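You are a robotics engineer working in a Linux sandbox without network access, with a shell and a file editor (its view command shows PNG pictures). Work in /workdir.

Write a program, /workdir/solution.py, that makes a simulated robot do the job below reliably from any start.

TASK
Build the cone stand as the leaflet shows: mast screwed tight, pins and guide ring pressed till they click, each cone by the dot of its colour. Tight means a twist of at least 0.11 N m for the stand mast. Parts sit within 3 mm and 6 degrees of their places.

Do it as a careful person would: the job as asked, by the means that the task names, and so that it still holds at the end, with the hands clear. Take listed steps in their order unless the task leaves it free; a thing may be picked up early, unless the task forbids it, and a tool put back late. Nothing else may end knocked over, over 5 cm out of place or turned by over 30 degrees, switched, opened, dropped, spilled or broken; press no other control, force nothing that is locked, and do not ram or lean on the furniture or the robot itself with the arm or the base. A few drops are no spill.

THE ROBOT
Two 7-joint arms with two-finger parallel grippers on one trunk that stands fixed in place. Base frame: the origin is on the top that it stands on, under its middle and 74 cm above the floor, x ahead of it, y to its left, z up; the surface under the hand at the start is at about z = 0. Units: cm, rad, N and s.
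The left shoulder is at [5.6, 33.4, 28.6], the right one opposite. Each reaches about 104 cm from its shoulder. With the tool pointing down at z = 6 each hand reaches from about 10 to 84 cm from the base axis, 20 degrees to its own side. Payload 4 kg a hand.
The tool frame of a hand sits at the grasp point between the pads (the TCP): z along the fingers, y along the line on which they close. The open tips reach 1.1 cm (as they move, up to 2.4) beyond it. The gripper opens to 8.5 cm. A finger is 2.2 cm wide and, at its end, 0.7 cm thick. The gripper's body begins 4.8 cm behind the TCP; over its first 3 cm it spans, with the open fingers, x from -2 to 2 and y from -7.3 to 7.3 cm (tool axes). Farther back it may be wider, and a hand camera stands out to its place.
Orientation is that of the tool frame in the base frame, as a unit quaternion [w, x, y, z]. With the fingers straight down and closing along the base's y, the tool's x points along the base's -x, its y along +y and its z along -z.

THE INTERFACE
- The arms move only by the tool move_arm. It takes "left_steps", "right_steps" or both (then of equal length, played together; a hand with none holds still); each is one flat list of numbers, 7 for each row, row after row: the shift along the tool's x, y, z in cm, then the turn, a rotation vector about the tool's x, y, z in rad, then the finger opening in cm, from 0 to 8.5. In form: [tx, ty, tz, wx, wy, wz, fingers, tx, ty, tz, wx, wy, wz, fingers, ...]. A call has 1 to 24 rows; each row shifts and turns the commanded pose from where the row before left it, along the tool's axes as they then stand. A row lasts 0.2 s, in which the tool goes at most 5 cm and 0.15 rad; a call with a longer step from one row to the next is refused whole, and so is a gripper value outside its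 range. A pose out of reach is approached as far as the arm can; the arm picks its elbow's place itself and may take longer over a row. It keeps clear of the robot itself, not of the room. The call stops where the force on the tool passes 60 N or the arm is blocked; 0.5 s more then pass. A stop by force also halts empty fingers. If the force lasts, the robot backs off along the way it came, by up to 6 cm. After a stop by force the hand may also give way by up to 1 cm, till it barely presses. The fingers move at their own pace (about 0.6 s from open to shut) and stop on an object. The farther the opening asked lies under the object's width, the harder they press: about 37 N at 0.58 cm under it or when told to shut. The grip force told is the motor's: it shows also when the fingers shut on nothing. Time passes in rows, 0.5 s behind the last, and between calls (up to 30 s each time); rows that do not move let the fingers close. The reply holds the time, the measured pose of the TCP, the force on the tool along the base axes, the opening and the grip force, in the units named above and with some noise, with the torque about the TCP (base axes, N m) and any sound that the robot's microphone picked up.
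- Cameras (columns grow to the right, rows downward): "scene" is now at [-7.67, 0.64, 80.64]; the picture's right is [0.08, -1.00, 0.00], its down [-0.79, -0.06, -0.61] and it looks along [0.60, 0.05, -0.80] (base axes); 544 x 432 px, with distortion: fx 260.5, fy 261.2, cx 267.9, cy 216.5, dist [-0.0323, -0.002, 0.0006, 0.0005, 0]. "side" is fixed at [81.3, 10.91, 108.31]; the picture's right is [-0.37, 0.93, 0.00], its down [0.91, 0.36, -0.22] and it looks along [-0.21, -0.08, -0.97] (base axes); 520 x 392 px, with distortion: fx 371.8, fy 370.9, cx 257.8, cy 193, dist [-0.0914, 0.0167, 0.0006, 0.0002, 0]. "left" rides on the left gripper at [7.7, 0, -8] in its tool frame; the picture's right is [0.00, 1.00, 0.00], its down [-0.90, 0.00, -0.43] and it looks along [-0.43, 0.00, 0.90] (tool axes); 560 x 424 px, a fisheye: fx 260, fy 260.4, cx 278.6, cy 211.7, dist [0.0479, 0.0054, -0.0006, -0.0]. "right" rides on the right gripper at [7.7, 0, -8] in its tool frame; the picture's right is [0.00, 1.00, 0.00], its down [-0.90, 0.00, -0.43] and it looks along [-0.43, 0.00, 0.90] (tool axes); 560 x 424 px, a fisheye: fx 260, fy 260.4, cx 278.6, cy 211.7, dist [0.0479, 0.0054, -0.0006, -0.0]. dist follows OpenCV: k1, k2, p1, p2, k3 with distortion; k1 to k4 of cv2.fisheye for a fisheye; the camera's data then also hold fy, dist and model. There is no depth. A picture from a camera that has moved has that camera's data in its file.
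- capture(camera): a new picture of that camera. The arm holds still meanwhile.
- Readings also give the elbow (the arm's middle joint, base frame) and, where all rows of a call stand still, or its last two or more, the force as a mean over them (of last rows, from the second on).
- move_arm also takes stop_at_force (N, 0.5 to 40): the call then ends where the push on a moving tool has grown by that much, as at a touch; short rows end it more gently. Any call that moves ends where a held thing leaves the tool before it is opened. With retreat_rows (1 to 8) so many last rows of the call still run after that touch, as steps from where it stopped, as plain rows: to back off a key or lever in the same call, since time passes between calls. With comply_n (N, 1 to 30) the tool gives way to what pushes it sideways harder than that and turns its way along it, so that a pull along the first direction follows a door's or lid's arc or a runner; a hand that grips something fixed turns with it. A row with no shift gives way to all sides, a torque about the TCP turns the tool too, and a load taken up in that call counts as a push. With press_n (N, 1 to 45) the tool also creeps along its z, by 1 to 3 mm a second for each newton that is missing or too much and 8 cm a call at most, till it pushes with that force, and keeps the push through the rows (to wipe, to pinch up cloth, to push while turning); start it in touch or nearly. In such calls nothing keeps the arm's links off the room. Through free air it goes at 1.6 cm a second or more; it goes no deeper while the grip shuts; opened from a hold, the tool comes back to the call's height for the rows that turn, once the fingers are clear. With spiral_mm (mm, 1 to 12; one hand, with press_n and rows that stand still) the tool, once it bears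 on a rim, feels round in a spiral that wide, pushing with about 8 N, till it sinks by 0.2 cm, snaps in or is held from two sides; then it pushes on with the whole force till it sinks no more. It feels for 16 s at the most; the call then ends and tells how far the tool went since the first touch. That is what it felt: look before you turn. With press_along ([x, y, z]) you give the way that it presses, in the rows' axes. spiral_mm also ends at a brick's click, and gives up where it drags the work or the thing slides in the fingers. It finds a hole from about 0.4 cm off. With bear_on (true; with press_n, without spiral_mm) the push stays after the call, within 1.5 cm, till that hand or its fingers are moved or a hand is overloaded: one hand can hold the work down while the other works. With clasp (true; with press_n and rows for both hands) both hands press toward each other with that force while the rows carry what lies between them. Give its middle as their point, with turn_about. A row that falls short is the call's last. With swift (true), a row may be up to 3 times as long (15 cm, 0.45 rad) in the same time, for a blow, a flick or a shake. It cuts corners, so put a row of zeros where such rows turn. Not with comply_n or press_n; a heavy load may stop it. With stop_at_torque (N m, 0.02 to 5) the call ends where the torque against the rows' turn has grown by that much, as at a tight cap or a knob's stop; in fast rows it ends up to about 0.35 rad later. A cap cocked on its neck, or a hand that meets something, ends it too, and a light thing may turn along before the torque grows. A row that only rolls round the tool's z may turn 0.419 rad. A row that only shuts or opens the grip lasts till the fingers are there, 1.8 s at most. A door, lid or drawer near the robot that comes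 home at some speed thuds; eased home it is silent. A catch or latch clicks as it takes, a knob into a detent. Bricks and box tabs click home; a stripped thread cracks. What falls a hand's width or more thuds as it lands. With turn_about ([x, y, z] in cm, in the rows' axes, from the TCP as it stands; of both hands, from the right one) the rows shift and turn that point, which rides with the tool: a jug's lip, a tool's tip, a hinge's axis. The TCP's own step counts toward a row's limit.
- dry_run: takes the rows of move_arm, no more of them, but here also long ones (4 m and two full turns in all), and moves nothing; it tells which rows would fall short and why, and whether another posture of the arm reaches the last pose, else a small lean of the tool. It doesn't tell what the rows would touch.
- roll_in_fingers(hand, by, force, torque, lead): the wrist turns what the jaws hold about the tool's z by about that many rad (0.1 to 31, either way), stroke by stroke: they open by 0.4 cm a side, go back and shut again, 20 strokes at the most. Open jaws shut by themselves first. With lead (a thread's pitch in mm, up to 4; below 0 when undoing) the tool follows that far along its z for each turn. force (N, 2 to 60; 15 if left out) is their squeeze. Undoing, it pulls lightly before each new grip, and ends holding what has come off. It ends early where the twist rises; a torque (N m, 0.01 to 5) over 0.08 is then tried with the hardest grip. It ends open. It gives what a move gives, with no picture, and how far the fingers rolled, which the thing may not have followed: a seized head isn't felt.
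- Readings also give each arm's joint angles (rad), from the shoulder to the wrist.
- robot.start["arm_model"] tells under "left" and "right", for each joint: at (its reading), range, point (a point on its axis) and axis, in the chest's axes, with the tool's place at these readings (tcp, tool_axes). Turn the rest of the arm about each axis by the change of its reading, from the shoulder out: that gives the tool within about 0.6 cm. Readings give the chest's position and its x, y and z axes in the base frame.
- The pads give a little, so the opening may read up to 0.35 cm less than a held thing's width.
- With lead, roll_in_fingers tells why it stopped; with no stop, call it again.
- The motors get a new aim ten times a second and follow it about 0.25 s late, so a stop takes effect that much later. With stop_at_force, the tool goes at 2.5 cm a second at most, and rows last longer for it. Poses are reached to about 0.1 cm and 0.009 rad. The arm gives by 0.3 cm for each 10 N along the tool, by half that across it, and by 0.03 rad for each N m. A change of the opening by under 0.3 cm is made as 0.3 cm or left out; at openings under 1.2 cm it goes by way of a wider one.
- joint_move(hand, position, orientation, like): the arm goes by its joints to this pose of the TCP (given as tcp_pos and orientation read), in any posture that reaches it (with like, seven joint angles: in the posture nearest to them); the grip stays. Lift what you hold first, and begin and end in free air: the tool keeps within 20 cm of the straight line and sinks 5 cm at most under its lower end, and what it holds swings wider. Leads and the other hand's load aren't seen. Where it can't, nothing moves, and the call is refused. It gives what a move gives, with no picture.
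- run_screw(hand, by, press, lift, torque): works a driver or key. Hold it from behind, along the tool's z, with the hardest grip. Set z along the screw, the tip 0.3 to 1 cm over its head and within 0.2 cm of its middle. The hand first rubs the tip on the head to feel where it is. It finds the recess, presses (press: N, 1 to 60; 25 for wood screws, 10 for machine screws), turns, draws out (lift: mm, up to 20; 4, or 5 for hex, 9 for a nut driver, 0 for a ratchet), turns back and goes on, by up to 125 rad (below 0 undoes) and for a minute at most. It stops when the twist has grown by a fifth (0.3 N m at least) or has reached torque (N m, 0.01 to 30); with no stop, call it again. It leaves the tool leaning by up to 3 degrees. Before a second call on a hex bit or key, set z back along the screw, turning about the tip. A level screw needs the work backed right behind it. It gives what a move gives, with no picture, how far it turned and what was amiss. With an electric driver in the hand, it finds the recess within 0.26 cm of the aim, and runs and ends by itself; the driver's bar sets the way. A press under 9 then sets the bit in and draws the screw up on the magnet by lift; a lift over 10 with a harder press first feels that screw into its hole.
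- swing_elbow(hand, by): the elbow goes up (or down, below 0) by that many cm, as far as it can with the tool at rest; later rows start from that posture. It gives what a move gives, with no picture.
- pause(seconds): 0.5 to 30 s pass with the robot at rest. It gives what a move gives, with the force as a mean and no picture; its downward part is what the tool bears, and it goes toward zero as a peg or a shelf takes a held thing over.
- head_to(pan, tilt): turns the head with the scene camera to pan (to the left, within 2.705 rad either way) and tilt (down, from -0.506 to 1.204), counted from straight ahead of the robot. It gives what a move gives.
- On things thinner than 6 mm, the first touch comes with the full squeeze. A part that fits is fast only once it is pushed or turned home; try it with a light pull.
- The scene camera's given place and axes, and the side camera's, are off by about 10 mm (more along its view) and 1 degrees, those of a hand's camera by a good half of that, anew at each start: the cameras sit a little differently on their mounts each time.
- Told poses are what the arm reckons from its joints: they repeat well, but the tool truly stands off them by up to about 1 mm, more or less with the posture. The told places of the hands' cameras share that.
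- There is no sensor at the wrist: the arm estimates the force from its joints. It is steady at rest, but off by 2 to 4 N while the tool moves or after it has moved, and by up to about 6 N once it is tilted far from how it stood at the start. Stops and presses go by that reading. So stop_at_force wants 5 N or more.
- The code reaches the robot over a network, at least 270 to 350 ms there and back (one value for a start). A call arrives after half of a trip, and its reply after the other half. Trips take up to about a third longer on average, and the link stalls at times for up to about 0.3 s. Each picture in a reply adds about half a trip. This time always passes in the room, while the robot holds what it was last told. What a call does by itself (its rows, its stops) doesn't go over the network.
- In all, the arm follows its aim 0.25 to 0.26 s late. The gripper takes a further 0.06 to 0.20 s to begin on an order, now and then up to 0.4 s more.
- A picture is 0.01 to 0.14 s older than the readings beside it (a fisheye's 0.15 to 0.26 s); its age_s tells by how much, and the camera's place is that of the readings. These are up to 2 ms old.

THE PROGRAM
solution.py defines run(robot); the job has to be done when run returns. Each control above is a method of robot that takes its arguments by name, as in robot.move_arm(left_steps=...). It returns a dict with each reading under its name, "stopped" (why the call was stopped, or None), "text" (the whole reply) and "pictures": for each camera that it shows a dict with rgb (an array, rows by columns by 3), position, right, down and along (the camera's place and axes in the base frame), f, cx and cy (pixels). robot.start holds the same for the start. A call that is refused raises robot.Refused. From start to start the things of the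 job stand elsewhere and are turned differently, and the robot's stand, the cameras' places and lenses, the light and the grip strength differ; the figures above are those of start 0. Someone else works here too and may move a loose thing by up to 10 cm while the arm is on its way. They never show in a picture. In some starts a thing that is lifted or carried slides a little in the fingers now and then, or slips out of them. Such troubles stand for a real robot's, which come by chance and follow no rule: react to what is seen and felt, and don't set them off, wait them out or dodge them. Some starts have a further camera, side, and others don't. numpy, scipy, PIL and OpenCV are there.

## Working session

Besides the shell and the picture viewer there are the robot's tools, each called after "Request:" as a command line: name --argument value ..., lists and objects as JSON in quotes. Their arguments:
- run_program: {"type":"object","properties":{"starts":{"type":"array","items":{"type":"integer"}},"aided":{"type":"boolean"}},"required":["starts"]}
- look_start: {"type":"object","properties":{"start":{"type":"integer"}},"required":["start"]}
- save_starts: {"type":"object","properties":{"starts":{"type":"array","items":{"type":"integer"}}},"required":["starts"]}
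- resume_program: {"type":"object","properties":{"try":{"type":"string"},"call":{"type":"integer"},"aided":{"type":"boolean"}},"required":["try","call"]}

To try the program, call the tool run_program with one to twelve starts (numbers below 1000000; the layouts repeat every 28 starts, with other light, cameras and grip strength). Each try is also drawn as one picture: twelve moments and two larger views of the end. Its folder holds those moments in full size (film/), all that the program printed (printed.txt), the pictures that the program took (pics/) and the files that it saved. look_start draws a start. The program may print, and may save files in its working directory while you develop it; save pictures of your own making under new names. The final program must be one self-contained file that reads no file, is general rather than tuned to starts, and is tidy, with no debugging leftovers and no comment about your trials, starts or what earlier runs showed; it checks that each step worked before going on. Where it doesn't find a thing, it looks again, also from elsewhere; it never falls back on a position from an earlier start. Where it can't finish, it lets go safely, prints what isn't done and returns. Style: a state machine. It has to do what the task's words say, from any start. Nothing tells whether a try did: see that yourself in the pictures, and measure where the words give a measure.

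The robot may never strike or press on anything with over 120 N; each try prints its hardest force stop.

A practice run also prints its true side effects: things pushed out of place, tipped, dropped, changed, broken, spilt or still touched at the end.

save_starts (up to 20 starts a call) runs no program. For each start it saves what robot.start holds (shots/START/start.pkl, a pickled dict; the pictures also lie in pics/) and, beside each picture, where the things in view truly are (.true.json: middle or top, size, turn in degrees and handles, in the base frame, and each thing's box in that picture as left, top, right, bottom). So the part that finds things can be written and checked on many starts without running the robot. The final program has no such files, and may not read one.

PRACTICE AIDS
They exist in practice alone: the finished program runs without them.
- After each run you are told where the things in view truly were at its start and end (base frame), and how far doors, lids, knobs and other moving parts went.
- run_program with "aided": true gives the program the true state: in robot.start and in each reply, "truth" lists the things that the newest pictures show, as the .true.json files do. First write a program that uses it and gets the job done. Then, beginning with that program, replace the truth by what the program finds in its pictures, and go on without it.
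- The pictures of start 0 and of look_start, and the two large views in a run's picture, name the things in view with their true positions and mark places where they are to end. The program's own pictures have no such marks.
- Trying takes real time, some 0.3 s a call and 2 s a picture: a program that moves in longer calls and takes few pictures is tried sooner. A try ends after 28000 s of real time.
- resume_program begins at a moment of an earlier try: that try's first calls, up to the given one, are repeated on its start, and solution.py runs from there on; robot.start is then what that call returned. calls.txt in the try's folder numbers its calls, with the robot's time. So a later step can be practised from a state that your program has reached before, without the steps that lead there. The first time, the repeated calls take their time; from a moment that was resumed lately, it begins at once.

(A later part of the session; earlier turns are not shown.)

Request:
run_program --starts '[114,117,128,132,133,134,135,136,137,138]' --aided true

```text
start 114: the program ran to its end; ended at 1287 s after 664 calls; force stops 0; side effects: none; picture: runs/026_start114/film.png
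truly, at the start (base frame, cm): cone stand base middle [51.1, -4.7, 1.7], turned 89.0 degrees; cone holder middle [60.8, -44.8, 2.6], turned -86.0 degrees; red rayon cone middle [45.7, -27.4, 5.5], turned -175.0 degrees; cone holder middle [59.6, -36.0, 2.6], turned 2.0 degrees; yellow rayon cone middle [48.7, -45.8, 5.5], turned -65.0 degrees; cone holder middle [62.1, -29.1, 2.6], turned -123.0 degrees; green rayon cone middle [48.6, -19.7, 5.5], turned -77.0 degrees; cone holder middle [57.0, -19.8, 2.6], turned 12.0 degrees; blue rayon cone middle [49.1, -36.5, 5.5], turned 2.0 degrees; spool pin middle [55.6, 36.4, 5.2], turned -8.0 degrees; spool pin middle [51.5, 37.0, 5.2], turned -8.0 degrees; spool pin middle [47.3, 37.6, 5.2], turned -8.0 degrees; spool pin middle [43.2, 38.2, 5.2], turned -8.0 degrees; stand mast middle [59.9, 24.2, 2.1], turned 172.0 degrees; guide ring middle [47.0, 22.5, 1.8], turned -8.0 degrees; stand parts tray middle [51.1, 26.4, 1.0], turned 82.0 degrees
truly, at the end (base frame, cm): cone stand base middle [51.0, -4.6, 1.7], turned 89.0 degrees; cone holder middle [55.9, -9.8, 4.2], turned -55.0 degrees; red rayon cone middle [55.9, -9.9, 7.4], turned 113.0 degrees; cone holder middle [45.9, -9.5, 4.2], turned -67.0 degrees; yellow rayon cone middle [56.2, 0.3, 7.4], turned 128.0 degrees; cone holder middle [56.2, 0.3, 4.2], turned 155.0 degrees; green rayon cone middle [46.2, 0.5, 7.4], turned 87.0 degrees; cone holder middle [46.1, 0.4, 4.2], turned 67.0 degrees; blue rayon cone middle [45.9, -9.5, 7.4], turned -164.0 degrees; spool pin middle [46.2, 0.5, 5.0], turned 63.0 degrees; spool pin middle [45.9, -9.5, 5.0], turned -12.0 degrees; spool pin middle [56.2, 0.2, 5.0], turned 7.0 degrees; spool pin middle [55.9, -9.8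, 5.0], turned 6.0 degrees; stand mast middle [51.0, -4.6, 12.9], turned -43.0 degrees; guide ring middle [51.0, -4.6, 23.6], turned -1.0 degrees; pink daisy t-shirt middle [30.4, -56.3, 3.2], its own corners (two of the hem, then the upper outer ends) [[30.0, -48.4, 0.1], [30.8, -55.6, 0.1], [20.6, -61.2, 0.1], [38.1, -50.8, 0.1]], the middle of its top edge [28.2, -64.7, 0.5], 21% lying open
191s [125] DROP mast at [52.0, 6.95, 19.98]
195s heard thud in hand_over
195s [126] hand_over: the mast has left the fingers
491s [231] DROP pin at [57.69, 21.74, 12.24]
496s [232] carry: the pin has left the fingers
694s heard snap in insert
726s [352] examine: the base is not where it was
815s [402] DROP holder at [55.97, -9.75, 14.38]
819s [403] align: the holder has left the fingers
985s [500] DROP cone at [46.4, -19.19, 23.1]
989s heard thud in carry
989s [501] carry: the red cone has left the fingers
1287s [664] The cone stand is built.

start 117: the program ran to its end; ended at 2437 s after 1343 calls; force stops 0; side effects: none; picture: runs/026_start117/film.png
truly, at the start (base frame, cm): cone stand base middle [49.9, -6.1, 1.7], turned 90.0 degrees; cone holder middle [59.3, -46.4, 2.6], turned -3.0 degrees; red rayon cone middle [45.1, -29.5, 5.5], turned 122.0 degrees; cone holder middle [62.5, -38.9, 2.6], turned 166.0 degrees; yellow rayon cone middle [52.4, -47.5, 5.5], turned 72.0 degrees; cone holder middle [60.1, -31.2, 2.6], turned -3.0 degrees; green rayon cone middle [50.1, -22.8, 5.5], turned -3.0 degrees; cone holder middle [58.2, -23.4, 2.6], turned -93.0 degrees; blue rayon cone middle [46.6, -38.5, 5.5], turned 154.0 degrees; spool pin middle [55.7, 32.3, 5.2], turned -10.0 degrees; spool pin middle [51.5, 33.0, 5.2], turned -10.0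 degrees; spool pin middle [47.4, 33.7, 5.2], turned -10.0 degrees; spool pin middle [43.2, 34.5, 5.2], turned -10.0 degrees; stand mast middle [59.6, 20.0, 2.1], turned 170.0 degrees; guide ring middle [46.0, 20.3, 1.8], turned -3.0 degrees; stand parts tray middle [50.9, 22.5, 1.0], turned 80.0 degrees
truly, at the end (base frame, cm): cone stand base middle [49.8, -6.1, 1.7], turned 90.0 degrees; cone holder middle [44.8, -11.1, 4.2], turned -78.0 degrees; red rayon cone middle [45.1, -29.5, 5.5], turned 122.0 degrees; cone holder middle [54.9, -11.0, 4.2], turned -89.0 degrees; yellow rayon cone middle [52.4, -47.5, 5.5], turned 72.0 degrees; cone holder middle [32.3, -51.7, 1.6], turned 28.0 degrees; green rayon cone middle [50.1, -22.8, 5.5], turned -3.0 degrees; cone holder middle [54.8, -1.0, 4.2], turned -64.0 degrees; blue rayon cone middle [46.6, -38.5, 5.5], turned 154.0 degrees; spool pin middle [54.8, -1.0, 5.0], turned 3.0 degrees; spool pin middle [44.8, -1.1, 5.0], turned 169.0 degrees; spool pin middle [44.8, -11.1, 5.0], turned -85.0 degrees; spool pin middle [54.8, -11.0, 5.0], turned -117.0 degrees; stand mast middle [49.8, -6.1, 12.9], turned 15.0 degrees; guide ring middle [49.6, 23.2, 1.8], turned -2.0 degrees; pink daisy t-shirt middle [30.4, -61.3, 3.2], its own corners (two of the hem, then the upper outer ends) [[30.0, -53.4, 0.1], [30.8, -60.6, 0.1], [20.6, -66.2, 0.1], [38.1, -55.8, 0.1]], the middle of its top edge [28.2, -69.7, 0.5], 21% lying open
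193s [123] DROP mast at [57.32, 15.38, 12.35]
198s heard thud in hand_over
198s [124] hand_over: the mast has left the fingers
233s [146] grasp: the fingers met something on their way to the mast
294s heard thud in hand_over
294s [182] hand_over: the fingers met the mast's head
611s [293] DROP pin at [51.05, 9.78, 18.27]
617s heard thud in carry
617s [294] carry: the pin has left the fingers
929s [450] DROP holder at [56.24, -16.58, 14.94]
934s [451] carry: the holder has left the fingers
1281s [651] choose: no holder is found within reach
1379s [713] approach: the holder is not where it was
1446s [742] set_aside: the holder has left the fingers
1500s [764] approach: the holder is not where it was
1686s [893] choose: no holder is found within reach
1859s [1005] choose: no holder is found within reach
2043s [1117] choose: no holder is found within reach
2222s [1229] choose: no holder is found within reach
2404s [1341] choose: no holder is found within reach
2436s [1343] Not done: holder, yellow cone, green cone, blue cone, red cone, guide ring

start 128: the program ran to its end; ended at 1590 s after 780 calls; force stops 0; side effects: none; picture: runs/026_start128/film.png
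truly, at the start (base frame, cm): cone stand base middle [60.1, 3.2, 1.7], turned -162.0 degrees; cone holder middle [59.5, -37.4, 2.6], turned 0.0 degrees; red rayon cone middle [49.0, -22.1, 5.5], turned 0.0 degrees; cone holder middle [57.6, -30.6, 2.6], turned -158.0 degrees; yellow rayon cone middle [45.8, -37.6, 5.5], turned 59.0 degrees; cone holder middle [55.8, -22.6, 2.6], turned 179.0 degrees; green rayon cone middle [50.3, -12.9, 5.5], turned 88.0 degrees; cone holder middle [59.5, -14.6, 2.6], turned 0.0 degrees; blue rayon cone middle [45.9, -29.0, 5.5], turned -97.0 degrees; spool pin middle [55.2, 43.1, 5.2], turned -3.0 degrees; spool pin middle [51.0, 43.3, 5.2], turned -3.0 degrees; spool pin middle [46.8, 43.6, 5.2], turned -3.0 degrees; spool pin middle [42.6, 43.8, 5.2], turned -3.0 degrees; stand mast middle [60.6, 31.3, 2.1], turned 177.0 degrees; guide ring middle [47.9, 28.5, 1.8], turned -3.0 degrees; stand parts tray middle [51.6, 32.8, 1.0], turned 87.0 degrees
truly, at the end (base frame, cm): cone stand base middle [59.6, 3.4, 1.7], turned -162.0 degrees; cone holder middle [62.9, 9.7, 4.2], turned -36.0 degrees; red rayon cone middle [62.9, 9.7, 7.4], turned 18.0 degrees; cone holder middle [53.4, 6.6, 4.2], turned 5.0 degrees; yellow rayon cone middle [53.4, 6.6, 7.4], turned -86.0 degrees; cone holder middle [66.0, 0.1, 4.2], turned 107.0 degrees; green rayon cone middle [56.6, -2.9, 7.4], turned -82.0 degrees; cone holder middle [56.5, -2.9, 4.2], turned -14.0 degrees; blue rayon cone middle [65.9, 0.2, 7.4], turned -64.0 degrees; spool pin middle [56.4, -2.9, 5.0], turned 15.0 degrees; spool pin middle [62.8, 9.7, 5.0], turned 14.0 degrees; spool pin middle [65.9, 0.2, 5.0], turned 14.0 degrees; spool pin middle [53.3, 6.6, 5.0],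 turned -42.0 degrees; stand mast middle [59.6, 3.4, 12.9], turned 16.0 degrees; guide ring middle [59.6, 3.4, 23.6], turned 17.0 degrees; pink daisy t-shirt middle [30.4, -51.3, 3.2], its own corners (two of the hem, then the upper outer ends) [[30.0, -43.4, 0.1], [30.8, -50.6, 0.1], [20.6, -56.2, 0.1], [38.1, -45.8, 0.1]], the middle of its top edge [28.2, -59.7, 0.5], 21% lying open
231s [145] DROP mast at [57.69, 2.14, 24.42]
237s [146] carry: the mast has left the fingers
586s [271] DROP pin at [57.5, 20.42, 18.89]
592s heard thud in carry
592s [272] carry: the pin has left the fingers
981s [467] DROP holder at [62.88, -17.42, 13.6]
986s [468] carry: the holder has left the fingers
1471s [716] DROP ring at [59.63, 3.4, 27.55]
1475s [717] align: the guide ring has left the fingers
1479s heard snap in survey
1590s [780] The cone stand is built.

start 132: the program ran to its end; ended at 1327 s after 756 calls; force stops 0; side effects: none; picture: runs/026_start132/film.png
truly, at the start (base frame, cm): cone stand base middle [57.7, 2.6, 1.7], turned -179.0 degrees; cone holder middle [61.2, -37.4, 2.6], turned -111.0 degrees; red rayon cone middle [48.7, -23.6, 5.5], turned 89.0 degrees; cone holder middle [62.0, -28.8, 2.6], turned 101.0 degrees; yellow rayon cone middle [44.8, -37.1, 5.5], turned -119.0 degrees; cone holder middle [60.9, -21.7, 2.6], turned 137.0 degrees; green rayon cone middle [51.5, -15.7, 5.5], turned -96.0 degrees; cone holder middle [59.5, -14.6, 2.6], turned 0.0 degrees; blue rayon cone middle [49.0, -29.9, 5.5], turned 0.0 degrees; spool pin middle [57.3, 41.7, 5.2], turned -8.0 degrees; spool pin middle [53.1, 42.4, 5.2], turned -8.0 degrees; spool pin middle [49.0, 43.0, 5.2], turned -8.0 degrees; spool pin middle [44.8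, 43.6, 5.2], turned -8.0 degrees; stand mast middle [61.6, 29.6, 2.1], turned 172.0 degrees; guide ring middle [47.5, 29.7, 1.8], turned 122.0 degrees; cone tray middle [53.5, -26.0, 0.5], turned 90.0 degrees
truly, at the end (base frame, cm): cone stand base middle [57.4, 2.7, 1.7], turned -179.0 degrees; cone holder middle [61.2, -37.4, 2.6], turned -111.0 degrees; red rayon cone middle [48.7, -23.6, 5.5], turned 89.0 degrees; cone holder middle [62.0, -28.8, 2.6], turned 101.0 degrees; yellow rayon cone middle [44.8, -37.1, 5.5], turned -119.0 degrees; cone holder middle [60.9, -21.7, 2.6], turned 137.0 degrees; green rayon cone middle [51.5, -15.7, 5.5], turned -96.0 degrees; cone holder middle [59.5, -14.6, 2.6], turned 0.0 degrees; blue rayon cone middle [49.0, -29.9, 5.5], turned 0.0 degrees; spool pin middle [52.3, 7.7, 5.0], turned 171.0 degrees; spool pin middle [62.5, -2.2, 5.0], turned -80.0 degrees; spool pin middle [62.3, 7.8, 5.0], turned 10.0 degrees; spool pin middle [64.2, 13.7, 0.6], turned 98.0 degrees; stand mast middle [57.4, 2.7, 12.9], turned -23.0 degrees; guide ring middle [47.5, 29.6, 1.8], turned 122.0 degrees; pink daisy t-shirt middle [30.4, -51.3, 3.2], its own corners (two of the hem, then the upper outer ends) [[30.0, -43.4, 0.1], [30.8, -50.6, 0.1], [20.6, -56.2, 0.1], [38.1, -45.8, 0.1]], the middle of its top edge [28.2, -59.7, 0.5], 21% lying open
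478s [206] DROP pin at [62.64, 7.64, 8.47]
484s [207] carry: the pin has left the fingers
726s [319] choose: no pin is found within reach
806s [376] choose: no pin is found within reach
879s [430] choose: no pin is found within reach
950s [484] choose: no pin is found within reach
1024s [538] choose: no pin is found within reach
1099s [592] choose: no pin is found within reach
1173s [646] choose: no pin is found within reach
1246s [700] choose: no pin is found within reach
1320s [754] choose: no pin is found within reach
1326s [756] Not done: pin, holder, holder, holder, holder, red cone, yellow cone, green cone, blue cone, guide ring

start 133: the program ran to its end; ended at 1621 s after 874 calls; force stops 0; side effects: none; picture: runs/026_start133/film.png
truly, at the start (base frame, cm): cone stand base middle [52.1, -7.7, 1.7], turned 88.0 degrees; cone holder middle [58.3, -48.3, 2.6], turned 142.0 degrees; red rayon cone middle [47.0, -33.8, 5.5], turned -160.0 degrees; cone holder middle [60.5, -39.5, 2.6], turned 6.0 degrees; yellow rayon cone middle [51.0, -48.5, 5.5], turned 6.0 degrees; cone holder middle [56.9, -32.7, 2.6], turned -125.0 degrees; green rayon cone middle [50.6, -24.9, 5.5], turned 82.0 degrees; cone holder middle [58.5, -22.5, 2.6], turned -173.0 degrees; blue rayon cone middle [52.4, -41.0, 5.5], turned 4.0 degrees; spool pin middle [55.9, 31.9, 5.2], turned 1.0 degrees; spool pin middle [51.7, 31.8, 5.2], turned 1.0 degrees; spool pin middle [47.5, 31.7, 5.2], turned 1.0 degrees; spool pin middle [43.3, 31.6, 5.2], turned 1.0 degrees; stand mast middle [62.1, 20.6, 2.1], turned 1.0 degrees; guide ring middle [51.0, 12.9, 1.8], turned -7.0 degrees; cone stand leaflet middle [21.6, 3.1, 13.3], turned 82.0 degrees
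truly, at the end (base frame, cm): cone stand base middle [52.0, -7.6, 1.7], turned 88.0 degrees; cone holder middle [57.1, -2.8, 4.2], turned -100.0 degrees; red rayon cone middle [56.8, -12.8, 7.4], turned -84.0 degrees; cone holder middle [47.1, -2.5, 4.2], turned 60.0 degrees; yellow rayon cone middle [57.0, -2.9, 7.4], turned 110.0 degrees; cone holder middle [56.8, -12.8, 4.2], turned -145.0 degrees; green rayon cone middle [47.2, -2.5, 7.4], turned -25.0 degrees; cone holder middle [46.8, -12.5, 4.2], turned 157.0 degrees; blue rayon cone middle [46.8, -12.4, 7.4], turned 107.0 degrees; spool pin middle [47.1, -2.5, 5.0], turned 179.0 degrees; spool pin middle [46.8, -12.5, 5.0], turned -90.0 degrees; spool pin middle [57.1, -2.8, 5.0], turned -1.0 degrees; spool pin middle [56.8, -12.7, 5.0], turned 45.0 degrees; stand mast middle [52.0, -7.6, 12.9], turned -46.0 degrees; guide ring middle [52.0, -7.6, 23.6], turned 36.0 degrees; pink daisy t-shirt middle [30.4, -61.3, 3.2], its own corners (two of the hem, then the upper outer ends) [[30.0, -53.4, 0.1], [30.8, -60.6, 0.1], [20.6, -66.2, 0.1], [38.1, -55.8, 0.1]], the middle of its top edge [28.2, -69.7, 0.5], 21% lying open
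192s [123] DROP mast at [60.44, 18.14, 9.99]
195s heard thud in hand_over
195s [124] hand_over: the mast has left the fingers
560s heard snap in insert
689s heard snap in insert
752s [349] enter: the pin does not go in
802s [378] DROP holder at [56.79, -12.7, 15.81]
807s heard thud in carry
807s [379] carry: the holder has left the fingers
985s [479] choose: no holder is found within reach
1187s [601] DROP cone at [56.84, -12.78, 20.38]
1192s heard thud in carry
1192s [602] carry: the red cone has left the fingers
1371s [703] DROP ring at [51.76, -7.53, 27.39]
1375s [704] align: the guide ring has left the fingers
1620s [874] The cone stand is built.

start 134: the program ran to its end; ended at 1241 s after 754 calls; force stops 0; side effects: none; picture: runs/026_start134/film.png
truly, at the start (base frame, cm): cone stand base middle [55.7, -8.4, 1.7], turned -100.0 degrees; cone holder middle [60.1, -47.3, 2.6], turned -16.0 degrees; red rayon cone middle [52.7, -32.8, 5.5], turned -161.0 degrees; cone holder middle [58.8, -41.1, 2.6], turned -2.0 degrees; yellow rayon cone middle [52.8, -50.3, 5.5], turned 111.0 degrees; cone holder middle [62.5, -34.8, 2.6], turned 74.0 degrees; green rayon cone middle [51.7, -24.5, 5.5], turned -42.0 degrees; cone holder middle [59.3, -25.9, 2.6], turned -2.0 degrees; blue rayon cone middle [44.0, -38.9, 5.5], turned -56.0 degrees; spool pin middle [56.5, 32.5, 5.2], turned 0.0 degrees; spool pin middle [52.3, 32.5, 5.2], turned 0.0 degrees; spool pin middle [48.1, 32.5, 5.2], turned 0.0 degrees; spool pin middle [43.9, 32.5, 5.2], turned 0.0 degrees; stand mast middle [62.6, 21.1, 2.1], turned -180.0 degrees; guide ring middle [50.0, 17.5, 1.8], turned 0.0 degrees; stand parts tray middle [53.5, 22.0, 1.0], turned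 90.0 degrees
truly, at the end (base frame, cm): cone stand base middle [55.5, -8.4, 1.7], turned -99.0 degrees; cone holder middle [60.1, -47.3, 2.6], turned -16.0 degrees; red rayon cone middle [52.7, -32.8, 5.5], turned -161.0 degrees; cone holder middle [58.8, -41.1, 2.6], turned -2.0 degrees; yellow rayon cone middle [52.8, -50.3, 5.5], turned 111.0 degrees; cone holder middle [62.5, -34.8, 2.6], turned 74.0 degrees; green rayon cone middle [51.7, -24.5, 5.5], turned -42.0 degrees; cone holder middle [59.3, -25.9, 2.6], turned -2.0 degrees; blue rayon cone middle [44.0, -38.9, 5.5], turned -56.0 degrees; spool pin middle [52.6, 16.3, 1.3], turned -45.0 degrees; spool pin middle [51.4, -2.7, 5.0], turned 171.0 degrees; spool pin middle [59.6, -14.2, 5.0], turned 22.0 degrees; spool pin middle [61.2, -4.3, 5.0], turned 80.0 degrees; stand mast middle [55.5, -8.4, 12.9], turned -179.0 degrees; guide ring middle [50.0, 17.5, 1.8], turned 0.0 degrees; pink daisy t-shirt middle [30.4, -61.3, 3.2], its own corners (two of the hem, then the upper outer ends) [[30.0, -53.4, 0.1], [30.8, -60.6, 0.1], [20.6, -66.2, 0.1], [38.1, -55.8, 0.1]], the middle of its top edge [28.2, -69.7, 0.5], 21% lying open
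195s [125] DROP mast at [51.97, 6.62, 19.63]
199s heard thud in hand_over
199s [126] hand_over: the mast has left the fingers
533s [247] DROP pin at [61.59, -4.31, 6.75]
536s [248] align: the left arm was stopped: dropped on purpose
679s [321] carry: the pin has left the fingers
768s [371] choose: no pin is found within reach
840s [428] choose: no pin is found within reach
905s [482] choose: no pin is found within reach
971s [536] choose: no pin is found within reach
1037s [590] choose: no pin is found within reach
1103s [644] choose: no pin is found within reach
1170s [698] choose: no pin is found within reach
1235s [752] choose: no pin is found within reach
1241s [754] Not done: pin, holder, holder, holder, holder, red cone, yellow cone, green cone, blue cone, guide ring

start 135: the program ran to its end; ended at 1862 s after 1179 calls; force stops 0; side effects: none; picture: runs/026_start135/film.png
truly, at the start (base frame, cm): cone stand base middle [47.3, -6.2, 1.7], turned 134.0 degrees; cone holder middle [83.8, -23.8, 2.6], turned 58.0 degrees; red rayon cone middle [63.8, -23.4, 5.5], turned 46.0 degrees; cone holder middle [73.4, -23.2, 2.6], turned 34.0 degrees; yellow rayon cone middle [76.5, -31.4, 5.5], turned 62.0 degrees; cone holder middle [69.7, -16.7, 2.6], turned 160.0 degrees; green rayon cone middle [58.4, -19.0, 5.5], turned 61.0 degrees; cone holder middle [66.1, -9.9, 2.6], turned 74.0 degrees; blue rayon cone middle [69.4, -28.8, 5.5], turned 46.0 degrees; spool pin middle [25.1, 27.9, 5.2], turned 50.0 degrees; spool pin middle [22.4, 24.7, 5.2], turned 50.0 degrees; spool pin middle [19.7, 21.4, 5.2], turned 50.0 degrees; spool pin middle [17.0, 18.2, 5.2], turned 50.0 degrees; stand mast middle [37.7, 25.2, 2.1], turned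 -130.0 degrees; guide ring middle [32.4, 13.2, 1.8], turned 50.0 degrees; stand parts tray middle [31.2, 18.8, 1.0], turned 140.0 degrees
truly, at the end (base frame, cm): cone stand base middle [47.2, -6.3, 1.7], turned 135.0 degrees; cone holder middle [40.2, -6.3, 4.2], turned -2.0 degrees; red rayon cone middle [54.2, -6.4, 7.4], turned 136.0 degrees; cone holder middle [47.2, 0.8, 4.2], turned 111.0 degrees; yellow rayon cone middle [47.2, 0.7, 7.4], turned 17.0 degrees; cone holder middle [47.2, -13.4, 4.2], turned 24.0 degrees; green rayon cone middle [40.2, -6.3, 7.4], turned -88.0 degrees; cone holder middle [54.3, -6.3, 4.2], turned -159.0 degrees; blue rayon cone middle [47.3, -13.4, 7.4], turned 16.0 degrees; spool pin middle [40.1, -6.3, 5.0], turned 174.0 degrees; spool pin middle [47.2, 0.8, 5.0], turned 143.0 degrees; spool pin middle [54.2, -6.3, 5.0], turned 29.0 degrees; spool pin middle [47.2, -13.4, 5.0], turned -24.0 degrees; stand mast middle [47.2, -6.3, 12.9], turned 134.0 degrees; guide ring middle [33.5, 13.5, 1.8], turned 52.0 degrees
201s [129] DROP mast at [47.58, 2.76, 16.51]
206s [130] hand_over: the mast has left the fingers
532s [247] approach: the pin is not where it was
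619s [286] examine: the left hand fell short of [39. -5. 13.]
631s [294] DROP pin at [54.4, -6.25, 6.86]
635s [295] align: the right arm was stopped: dropped on purpose
660s heard snap in insert
786s heard snap in insert
874s [421] DROP holder at [55.91, -6.77, 16.66]
879s heard thud in carry
879s [422] carry: the holder has left the fingers
1278s [657] approach: the left hand finds no clear way to [34. 14.  7.]
1350s [722] approach: the left hand finds no clear way to [34. 13.  7.]
1421s [787] approach: the left hand finds no clear way to [34. 13.  7.]
1493s [852] approach: the left hand finds no clear way to [34. 13.  7.]
1564s [917] approach: the left hand finds no clear way to [34. 13.  7.]
1636s [982] approach: the left hand finds no clear way to [34. 13.  7.]
1709s [1047] approach: the left hand finds no clear way to [34. 13.  7.]
1782s [1112] approach: the left hand finds no clear way to [33. 13.  7.]
1856s [1177] approach: the left hand finds no clear way to [34. 13.  7.]
1862s [1179] Not done: guide ring

start 136: the program ran to its end; ended at 1418 s after 716 calls; force stops 0; side effects: none; picture: runs/026_start136/film.png
truly, at the start (base frame, cm): cone stand base middle [47.5, 13.0, 1.7], turned 90.0 degrees; cone holder middle [62.5, -24.9, 2.6], turned 19.0 degrees; red rayon cone middle [44.5, -10.4, 5.5], turned 42.0 degrees; cone holder middle [59.8, -18.1, 2.6], turned 1.0 degrees; yellow rayon cone middle [53.9, -26.6, 5.5], turned -164.0 degrees; cone holder middle [59.7, -10.5, 2.6], turned 1.0 degrees; green rayon cone middle [52.8, -1.9, 5.5], turned 91.0 degrees; cone holder middle [59.6, -2.9, 2.6], turned 1.0 degrees; blue rayon cone middle [51.2, -19.1, 5.5], turned 130.0 degrees; spool pin middle [55.0, 52.2, 5.2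], turned 4.0 degrees; spool pin middle [50.8, 51.9, 5.2], turned 4.0 degrees; spool pin middle [46.6, 51.6, 5.2], turned 4.0 degrees; spool pin middle [42.4, 51.4, 5.2], turned 4.0 degrees; stand mast middle [61.8, 41.3, 2.1], turned -176.0 degrees; guide ring middle [47.8, 36.6, 1.8], turned 174.0 degrees; cone stand leaflet middle [21.6, 1.8, 13.3], turned 75.0 degrees
truly, at the end (base frame, cm): cone stand base middle [47.4, 13.0, 1.7], turned 90.0 degrees; cone holder middle [42.5, 18.0, 4.2], turned 139.0 degrees; red rayon cone middle [52.3, 8.0, 7.4], turned 147.0 degrees; cone holder middle [42.4, 8.0, 4.2], turned 150.0 degrees; yellow rayon cone middle [52.4, 18.0, 7.4], turned -62.0 degrees; cone holder middle [52.4, 8.0, 4.2], turned -89.0 degrees; green rayon cone middle [42.5, 18.0, 7.4], turned 121.0 degrees; cone holder middle [52.4, 18.0, 4.2], turned -13.0 degrees; blue rayon cone middle [42.5, 8.0, 7.4], turned -157.0 degrees; spool pin middle [52.4, 18.0, 5.0], turned 5.0 degrees; spool pin middle [42.4, 18.0, 5.0], turned 168.0 degrees; spool pin middle [52.4, 8.0, 5.0], turned -85.0 degrees; spool pin middle [42.4, 8.0, 5.0], turned -128.0 degrees; stand mast middle [47.4, 13.0, 12.9], turned -10.0 degrees; guide ring middle [47.4, 13.0, 23.6], turned -179.0 degrees; pink daisy t-shirt middle [30.4, -41.3, 3.2], its own corners (two of the hem, then the upper outer ends) [[30.0, -33.4, 0.1], [30.8, -40.6, 0.1], [20.6, -46.2, 0.1], [38.1, -35.8, 0.1]], the middle of its top edge [28.2, -49.7, 0.5], 21% lying open
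515s [235] DROP pin at [56.31, 14.73, 15.44]
521s heard thud, thud in carry
521s [236] carry: the pin has left the fingers
872s [425] DROP holder at [52.48, 7.97, 14.21]
876s [426] align: the holder has left the fingers
1032s [512] DROP cone at [53.66, -23.45, 22.48]
1037s heard thud in carry
1037s [513] carry: the yellow cone has left the fingers
1308s [652] DROP ring at [47.66, 32.09, 14.18]
1311s [653] carry: the guide ring has left the fingers
1418s [716] The cone stand is built.

start 137: the program ran to its end; ended at 1593 s after 816 calls; force stops 0; side effects: none; picture: runs/026_start137/film.png
truly, at the start (base frame, cm): cone stand base middle [48.0, 14.2, 1.7], turned 88.0 degrees; cone holder middle [59.2, -25.4, 2.6], turned 3.0 degrees; red rayon cone middle [44.1, -9.6, 5.5], turned 0.0 degrees; cone holder middle [58.8, -17.8, 2.6], turned 3.0 degrees; yellow rayon cone middle [48.8, -26.2, 5.5], turned 3.0 degrees; cone holder middle [60.0, -9.4, 2.6], turned -99.0 degrees; green rayon cone middle [47.5, -2.8, 5.5], turned 3.0 degrees; cone holder middle [58.7, -0.7, 2.6], turned 102.0 degrees; blue rayon cone middle [49.6, -19.3, 5.5], turned -12.0 degrees; spool pin middle [58.1, 52.2, 5.2], turned -2.0 degrees; spool pin middle [53.9, 52.4, 5.2], turned -2.0 degrees; spool pin middle [49.7, 52.6, 5.2], turned -2.0 degrees; spool pin middle [45.5, 52.8, 5.2], turned -2.0 degrees; stand mast middle [63.7, 40.6, 2.1], turned 178.0 degrees; guide ring middle [51.0, 37.5, 1.8], turned -2.0 degrees; cone stand leaflet middle [20.5, 4.4, 13.3], turned 99.0 degrees
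truly, at the end (base frame, cm): cone stand base middle [47.6, 14.2, 1.7], turned 88.0 degrees; cone holder middle [42.8, 19.3, 4.2], turned 139.0 degrees; red rayon cone middle [52.4, 9.0, 7.4], turned 115.0 degrees; cone holder middle [42.5, 9.4, 4.2], turned -177.0 degrees; yellow rayon cone middle [52.9, 19.0, 7.4], turned -17.0 degrees; cone holder middle [52.4, 9.0, 4.2], turned -176.0 degrees; green rayon cone middle [42.8, 19.3, 7.4], turned -133.0 degrees; cone holder middle [52.8, 19.0, 4.2], turned 163.0 degrees; blue rayon cone middle [42.4, 9.4, 7.4], turned 151.0 degrees; spool pin middle [42.5, 9.4, 5.0], turned 162.0 degrees; spool pin middle [42.8, 19.4, 5.0], turned 161.0 degrees; spool pin middle [52.5, 9.1, 5.0], turned -19.0 degrees; spool pin middle [52.8, 19.1, 5.0], turned 85.0 degrees; stand mast middle [47.6, 14.2, 12.9], turned -41.0 degrees; guide ring middle [47.6, 14.2, 23.6], turned 88.0 degrees; pink daisy t-shirt middle [30.4, -41.3, 3.2], its own corners (two of the hem, then the upper outer ends) [[30.0, -33.4, 0.1], [30.8, -40.6, 0.1], [20.6, -46.2, 0.1], [38.1, -35.8, 0.1]], the middle of its top edge [28.2, -49.7, 0.5], 21% lying open
189s [124] DROP mast at [52.41, 7.89, 19.32]
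192s [125] hand_over: the mast has left the fingers
490s [233] DROP pin at [53.65, 21.65, 8.46]
495s [234] carry: the pin has left the fingers
644s heard snap in insert
1055s [533] DROP holder at [52.8, 19.07, 14.26]
1058s [534] align: the holder has left the fingers
1280s [651] DROP cone at [52.85, 19.23, 18.95]
1284s [652] align: the yellow cone has left the fingers
1593s [816] The cone stand is built.

start 138: the program ran to its end; ended at 2222 s after 1092 calls; force stops 0; side effects: none; picture: runs/026_start138/film.png
truly, at the start (base frame, cm): cone stand base middle [55.4, 1.6, 1.7], turned -87.0 degrees; cone holder middle [58.2, -38.3, 2.6], turned 68.0 degrees; red rayon cone middle [55.1, -29.5, 5.5], turned -110.0 degrees; cone holder middle [62.4, -30.1, 2.6], turned 173.0 degrees; yellow rayon cone middle [45.5, -39.3, 5.5], turned 68.0 degrees; cone holder middle [60.2, -22.7, 2.6], turned 1.0 degrees; green rayon cone middle [49.5, -15.1, 5.5], turned 1.0 degrees; cone holder middle [56.8, -15.6, 2.6], turned -10.0 degrees; blue rayon cone middle [45.3, -31.7, 5.5], turned -173.0 degrees; spool pin middle [56.5, 42.5, 5.2], turned 0.0 degrees; spool pin middle [52.3, 42.5, 5.2], turned 0.0 degrees; spool pin middle [48.1, 42.5, 5.2], turned 0.0 degrees; spool pin middle [43.9, 42.5, 5.2], turned 0.0 degrees; stand mast middle [62.6, 31.1, 2.1], turned -180.0 degrees; guide ring middle [49.1, 24.2, 1.8], turned -155.0 degrees; stand parts tray middle [53.5, 32.0, 1.0], turned 90.0 degrees
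truly, at the end (base frame, cm): cone stand base middle [63.8, -8.4, 1.7], turned 140.0 degrees; cone holder middle [35.4, -25.3, 2.1], turned 177.0 degrees; red rayon cone middle [34.2, -28.5, 2.0], turned 160.0 degrees; cone holder middle [53.3, -53.8, 1.9], turned 85.0 degrees; yellow rayon cone middle [41.1, -21.9, 2.9], turned 158.0 degrees; cone holder middle [56.8, -8.9, 4.2], turned -20.0 degrees; green rayon cone middle [43.9, -29.0, 2.5], turned -48.0 degrees; cone holder middle [63.2, -1.3, 4.3], turned 104.0 degrees; blue rayon cone middle [46.5, -46.7, 2.5], turned -59.0 degrees; spool pin middle [63.2, -1.3, 5.0], turned 143.0 degrees; spool pin middle [71.0, -7.8, 5.1], turned 48.0 degrees; spool pin middle [64.5, -15.5, 5.0], turned -129.0 degrees; spool pin middle [56.8, -9.0, 5.0], turned 140.0 degrees; stand mast middle [63.8, -8.4, 12.9], turned 173.0 degrees; guide ring middle [55.3, 1.9, 2.5], turned 82.0 degrees; pink daisy t-shirt middle [30.1, -51.5, 3.2], its own corners (two of the hem, then the upper outer ends) [[29.7, -43.4, 0.1], [30.7, -50.7, 0.1], [20.6, -56.2, 0.1], [36.6, -47.2, 0.6]], the middle of its top edge [27.8, -59.9, 0.5], 18% lying open
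191s [123] DROP mast at [57.61, 19.35, 14.07]
198s heard thud in hand_over
198s [124] hand_over: the mast has left the fingers
784s [362] DROP holder at [60.04, -9.72, 16.72]
790s [363] carry: the holder has left the fingers
984s [465] approach: the holder is not where it was
1355s [646] DROP cone at [60.74, -2.9, 18.82]
1359s [647] align: the green cone has left the fingers
1530s heard thud in carry
1530s [737] carry: the red cone has left the fingers
1568s [763] grasp: the red cone has left the fingers
1692s [827] DROP ring at [55.31, 1.84, 27.45]
1696s [828] align: the guide ring has left the fingers
1750s [855] approach: move_arm was refused: row 1 steps farther than a row can; nothing moved
1844s heard thud in carry
1845s [925] examine: the base is not where it was
1898s [951] relocate: the base is not to be seen
1964s [978] relocate: the base is not to be seen
2023s [1005] relocate: the base is not to be seen
2079s [1031] relocate: the base is not to be seen
2135s [1057] relocate: the base is not to be seen
2184s [1082] relocate: the base is not to be seen
2193s [1084] give_up: the guide ring can't be put down in this grasp
2222s [1092] Not done: guide ring
```

```bash
cd /workdir; grep -n "DROP ring" -B8 -A45 runs/026_start138/dev.txt | cut -c1-250
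```

```text
341-  1663s [810] cpu  0.0 choose guide ring at [49.04, 24.42, 1.66] left cost 0.2 lean 0 -> [55.32, 1.8, 22.2]
342-      fit_resting guide ring x1 share 0.90  moved [0.0, -0.07, 0.0] [0.0, 0.0, -0.8] ERR [-0.06, 0.15, -0.14] tilt 0/0 was ERR [-0.06, 0.22, -0.14] 
343-  1676s [816] cpu  0.4 approach [49.04, 24.35, 1.66]
344-  1686s [823] cpu  0.0 grasp op 2.2 in hand [-0.06, 0.01, 3.14] axis [0.003, -0.002, -1.0] base [55.32, 1.8, 0.0] 3.3
345-  1691s [825] cpu  0.5 carry 
346-      fit base_in mast x1 share 0.86 moved [-0.01, 0.01, -0.0] [0.0, -0.0, -0.0] ERR [0.0, 0.1, -0.0] tilt 0/0
347-      fit_held guide ring x1 share 0.88  moved [-0.0, -0.0, 0.01] [-0.0, 0.0, 0.4] ERR [0.04, 0.15, -0.05] tilt 0/0 was ERR [0.04, 0.16, -0.05] 
348-  1692s [827] cpu  0.7 examine op 2.2 in hand [-0.06, 0.01, 3.14] axis [0.003, -0.002, -1.0] base [55.3, 1.9, 0.0] 3.4
349:!! DROP ring at [55.31, 1.84, 27.45]
350-      [828]   dropped on purpose  at [0.02, -0.01, 24.31] ax [-0.005, 0.001] F [0.4, 2.2, 2.0] op 0.0
351-  1696s [828] cpu  0.0 align 
352-!! align: the guide ring has left the fingers
353-  1696s [828] cpu  0.0 recover 
354-  1740s [852] cpu  3.9 survey 14: guid [29.7, -42.9, 1.6]
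355-  1740s [852] cpu  0.1 choose guide ring at [29.7, -42.89, 1.63] right cost 1.6 lean 21 -> [55.3, 1.9, 22.2]
356-REFUSED move_arm row 1 steps farther than a row can; nothing moved
357-  1750s [855] cpu  0.1 approach [29.7, -42.89, 1.63]
358-!! approach: move_arm was refused: row 1 steps farther than a row can; nothing moved
359-  1753s [856] cpu  0.0 recover 
360-  1817s [910] cpu  4.3 survey 14: guid [32.5, -37.0, 3.7]
361-  1817s [910] cpu  0.1 choose guide ring at [32.54, -36.97, 3.66] left cost 2.3 lean 29 -> [55.3, 1.9, 22.2]
362-      fit_resting guide ring x1 share 0.80  moved [0.08, -0.0, 0.0] [0.0, 0.0, 0.2] ERR [0.13, 0.03, 0.07] tilt 20/21 was ERR [0.04, 0.03, 0.06] 
363-  1828s [914] cpu  0.1 approach [32.63, -36.97, 3.67]
364-  1838s [921] cpu  0.0 grasp op 2.2 in hand [-1.32, 0.01, 2.83] axis [0.477, -0.002, -0.879] base [55.3, 1.9, 0.0] 3.4
365-      [923]    thud 
366-  1844s [923] cpu  0.4 carry 
367-      fit base_in mast x1 share 0.36 moved [0.03, 0.11, 0.0] [-0.0, 0.0, 0.0] ERR [-8.47, 10.41, 0.0] tilt 0/0
368-  1845s [925] cpu  0.2 examine op 2.17 in hand [-1.32, 0.01, 2.83] axis [0.477, -0.002, -0.879] base [55.3, 1.9, 0.0] 3.4
369-!! examine: the base is not where it was
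370-  1848s [926] cpu  0.0 recover 
371-      fit base_in mast x1 share 0.05 moved [-0.01, 0.08, -0.0] [0.0, 0.0, 0.0] ERR [-21.57, -1.88, -0.0] tilt 0/0
372-      fit base_in mast x1 share 0.00 moved [0.0, 0.0, 0.0] [0.0, 0.0, 0.0] ERR [-21.56, -1.96, -0.0] tilt 0/0
373-      fit base_in mast x1 share 0.05 moved [-0.01, 0.08, -0.0] [0.0, 0.0, 0.0] ERR [-21.57, -1.88, -0.0] tilt 0/0
374-      fit base_in mast x1 share 0.00 moved [0.0, 0.0, 0.0] [0.0, 0.0, 0.0] ERR [-21.56, -1.96, -0.0] tilt 0/0
375-      fit base_in mast x1 share 0.00 moved [0.0, 0.0, 0.0] [0.0, 0.0, 0.0] ERR [-21.56, -1.96, -0.0] tilt 0/0
376-      fit base_in mast x1 share 0.05 moved [-0.01, 0.08, -0.0] [0.0, 0.0, 0.0] ERR [-21.57, -1.88, -0.0] tilt 0/0
377-      fit base_in mast x1 share 0.00 moved [0.0, 0.0, 0.0] [0.0, 0.0, 0.0] ERR [-21.56, -1.96, -0.0] tilt 0/0
378-      fit base_in mast x1 share 0.00 moved [0.0, 0.0, 0.0] [0.0, 0.0, 0.0] ERR [-21.56, -1.96, -0.0] tilt 0/0
379-      fit base_in mast x1 share 0.22 moved [-0.09, 0.01, -0.0] [-0.0, 0.0, -0.0] ERR [-21.65, -1.95, -0.0] tilt 0/0
380-      fit base_in mast x1 share 0.05 moved [-0.01, 0.08, -0.0] [0.0, 0.0, 0.0] ERR [-21.57, -1.88, -0.0] tilt 0/0
381-      fit base_in mast x1 share 0.00 moved [0.0, 0.0, 0.0] [0.0, 0.0, 0.0] ERR [-21.56, -1.96, -0.0] tilt 0/0
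382-      fit base_in mast x1 share 0.00 moved [0.0, 0.0, 0.0] [0.0, 0.0, 0.0] ERR [-21.56, -1.96, -0.0] tilt 0/0
383-      fit base_in mast x1 share 0.22 moved [-0.09, 0.01, -0.0] [-0.0, 0.0, -0.0] ERR [-21.65, -1.95, -0.0] tilt 0/0
384-      fit base_in mast x1 share 0.00 moved [0.0, 0.0, 0.0] [0.0, 0.0, 0.0] ERR [-21.56, -1.96, -0.0] tilt 0/0
385-      fit base_in mast x1 share 0.05 moved [-0.01, 0.08, -0.0] [0.0, 0.0, 0.0] ERR [-21.57, -1.88, -0.0] tilt 0/0
386-      fit base_in mast x1 share 0.00 moved [0.0, 0.0, 0.0] [0.0, 0.0, 0.0] ERR [-21.56, -1.96, -0.0] tilt 0/0
387-      fit base_in mast x1 share 0.00 moved [0.0, 0.0, 0.0] [0.0, 0.0, 0.0] ERR [-21.56, -1.96, -0.0] tilt 0/0
388-      fit base_in mast x1 share 0.22 moved [-0.09, 0.01, -0.0] [-0.0, 0.0, -0.0] ERR [-21.65, -1.95, -0.0] tilt 0/0
389-      fit base_in mast x1 share 0.00 moved [0.0, 0.0, 0.0] [0.0, 0.0, 0.0] ERR [-21.56, -1.96, -0.0] tilt 0/0
390-      fit base_in mast x1 share 0.00 moved [0.0, 0.0, 0.0] [0.0, 0.0, 0.0] ERR [-21.56, -1.96, -0.0] tilt 0/0
391-  1898s [951] cpu 16.3 relocate base [55.3, 1.9, 0.0] 3.4 leaflet [16.8, 5.4, 0.0] 86
392-!! relocate: the base is not to be seen
393-  1905s [952] cpu  0.0 recover 
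394-      fit base_in mast x1 share 0.07 moved [0.08, -0.13, 0.0] [-0.0, -0.0, 0.0] ERR [-21.48, -2.1, 0.0] tilt 0/0
```

View /workdir/runs/026_start138/film.png

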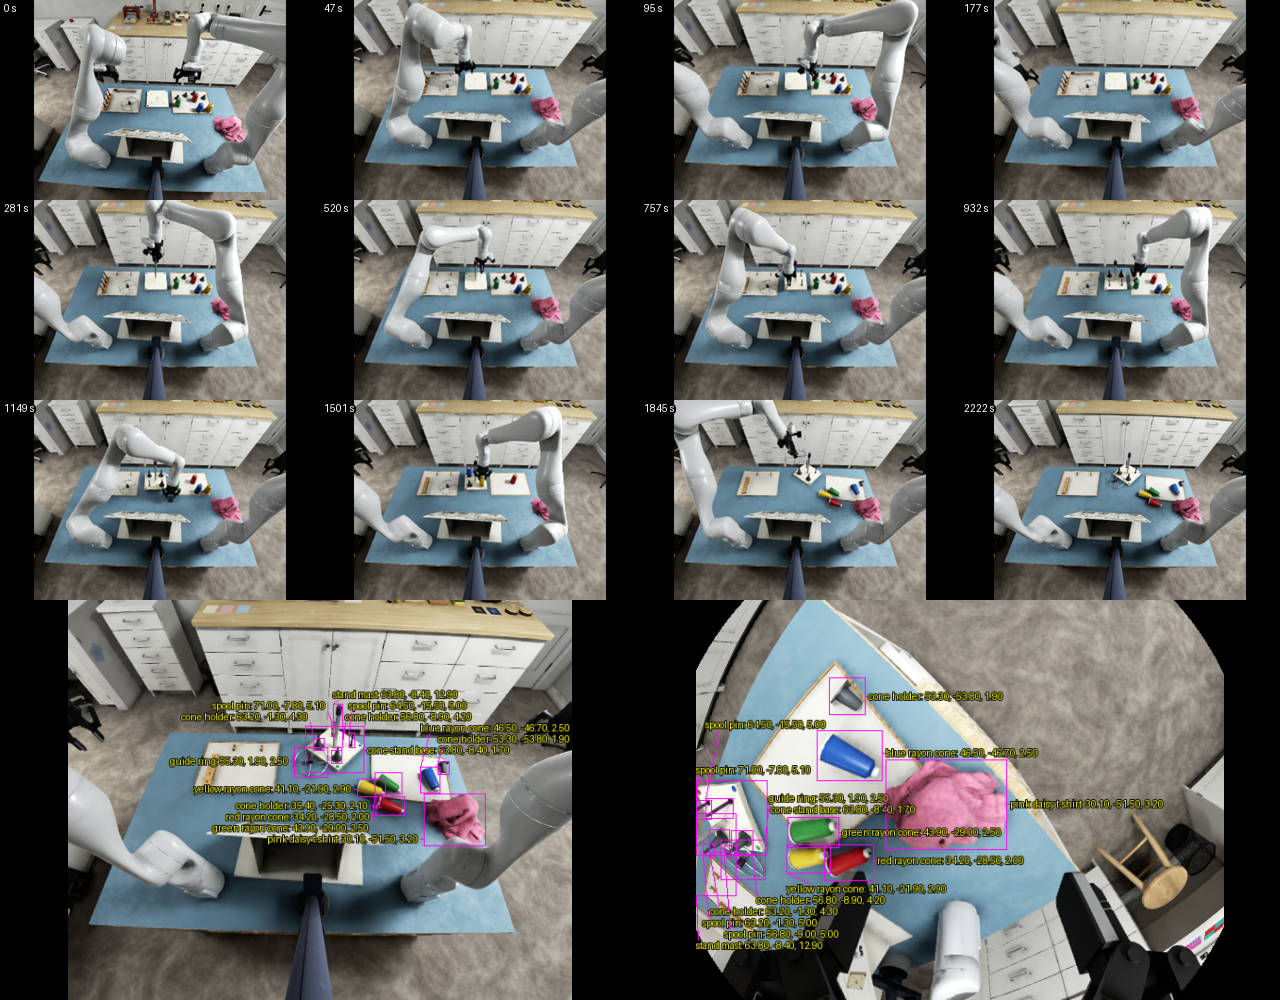

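```bash
cd /workdir; ls; wc -l src/*.py; cat build.sh; ls runs | tail -30
```

```text
build.sh
c1.pkl
c2.pkl
cache
cal14.pkl
corr0_left.npy
corr0_right.npy
crop.py
dev.py
dev_tail.py
e1.py
e2.py
ed.py
exp1.py
explib.sh
lib0.py
m_scene.png
mem.py
memlog.txt
mock.out
mock.py
mont.py
mounts0.pkl
o1.txt
o2.txt
offs.py
pics
prof.out
prof.py
runs
shots
sol.py
solution.py
src
src_v1
src_v2
src_v3
src_v4
src_v5
src_v6
start0
t.py
t1.py
t10.py
t11.py
t12.py
t13.py
t14.py
t15.py
t16.py
t17.py
t18.py
t19.py
t2.py
t20.py
t21.py
t22.py
t23.py
t24.py
t25.py
t26.py
t27.py
t28.py
t29.py
t3.py
t30.py
t31.py
t32.py
t33.py
t34.py
t35.out
t35.py
t36.py
t37.py
t38.py
t39.py
t4.py
t40.py
t41.py
t42.py
t43.py
t44.py
t5.py
t50.py
t51.py
t52.py
t53.py
t54.pkl
t54.py
t55.py
t56.py
t57.py
t58.py
t6.py
t60.py
t61.py
t62.py
t63.py
t7.py
t8.py
t9.py
tr.py
truthlist.py
tu.py
v.png
v2.png
v3.png
vis0.py
   298 src/a_geometry.py
   400 src/b_vision.py
   226 src/c_search.py
   246 src/d_planning.py
   190 src/e_hand.py
   420 src/f_bench.py
   553 src/g_job.py
  2333 total
cd /workdir; cat src/[a-z]_*.py > sol.py; cat sol.py dev_tail.py > dev.py
023_start119
023_start120
024_start108
024_start112
024_start116
024_start120
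024_start121
024_start122
024_start123
024_start124
024_start125
024_start126
025_start114
025_start117
025_start118
025_start127
025_start128
025_start129
025_start130
025_start131
026_start114
026_start117
026_start128
026_start132
026_start133
026_start134
026_start135
026_start136
026_start137
026_start138
```

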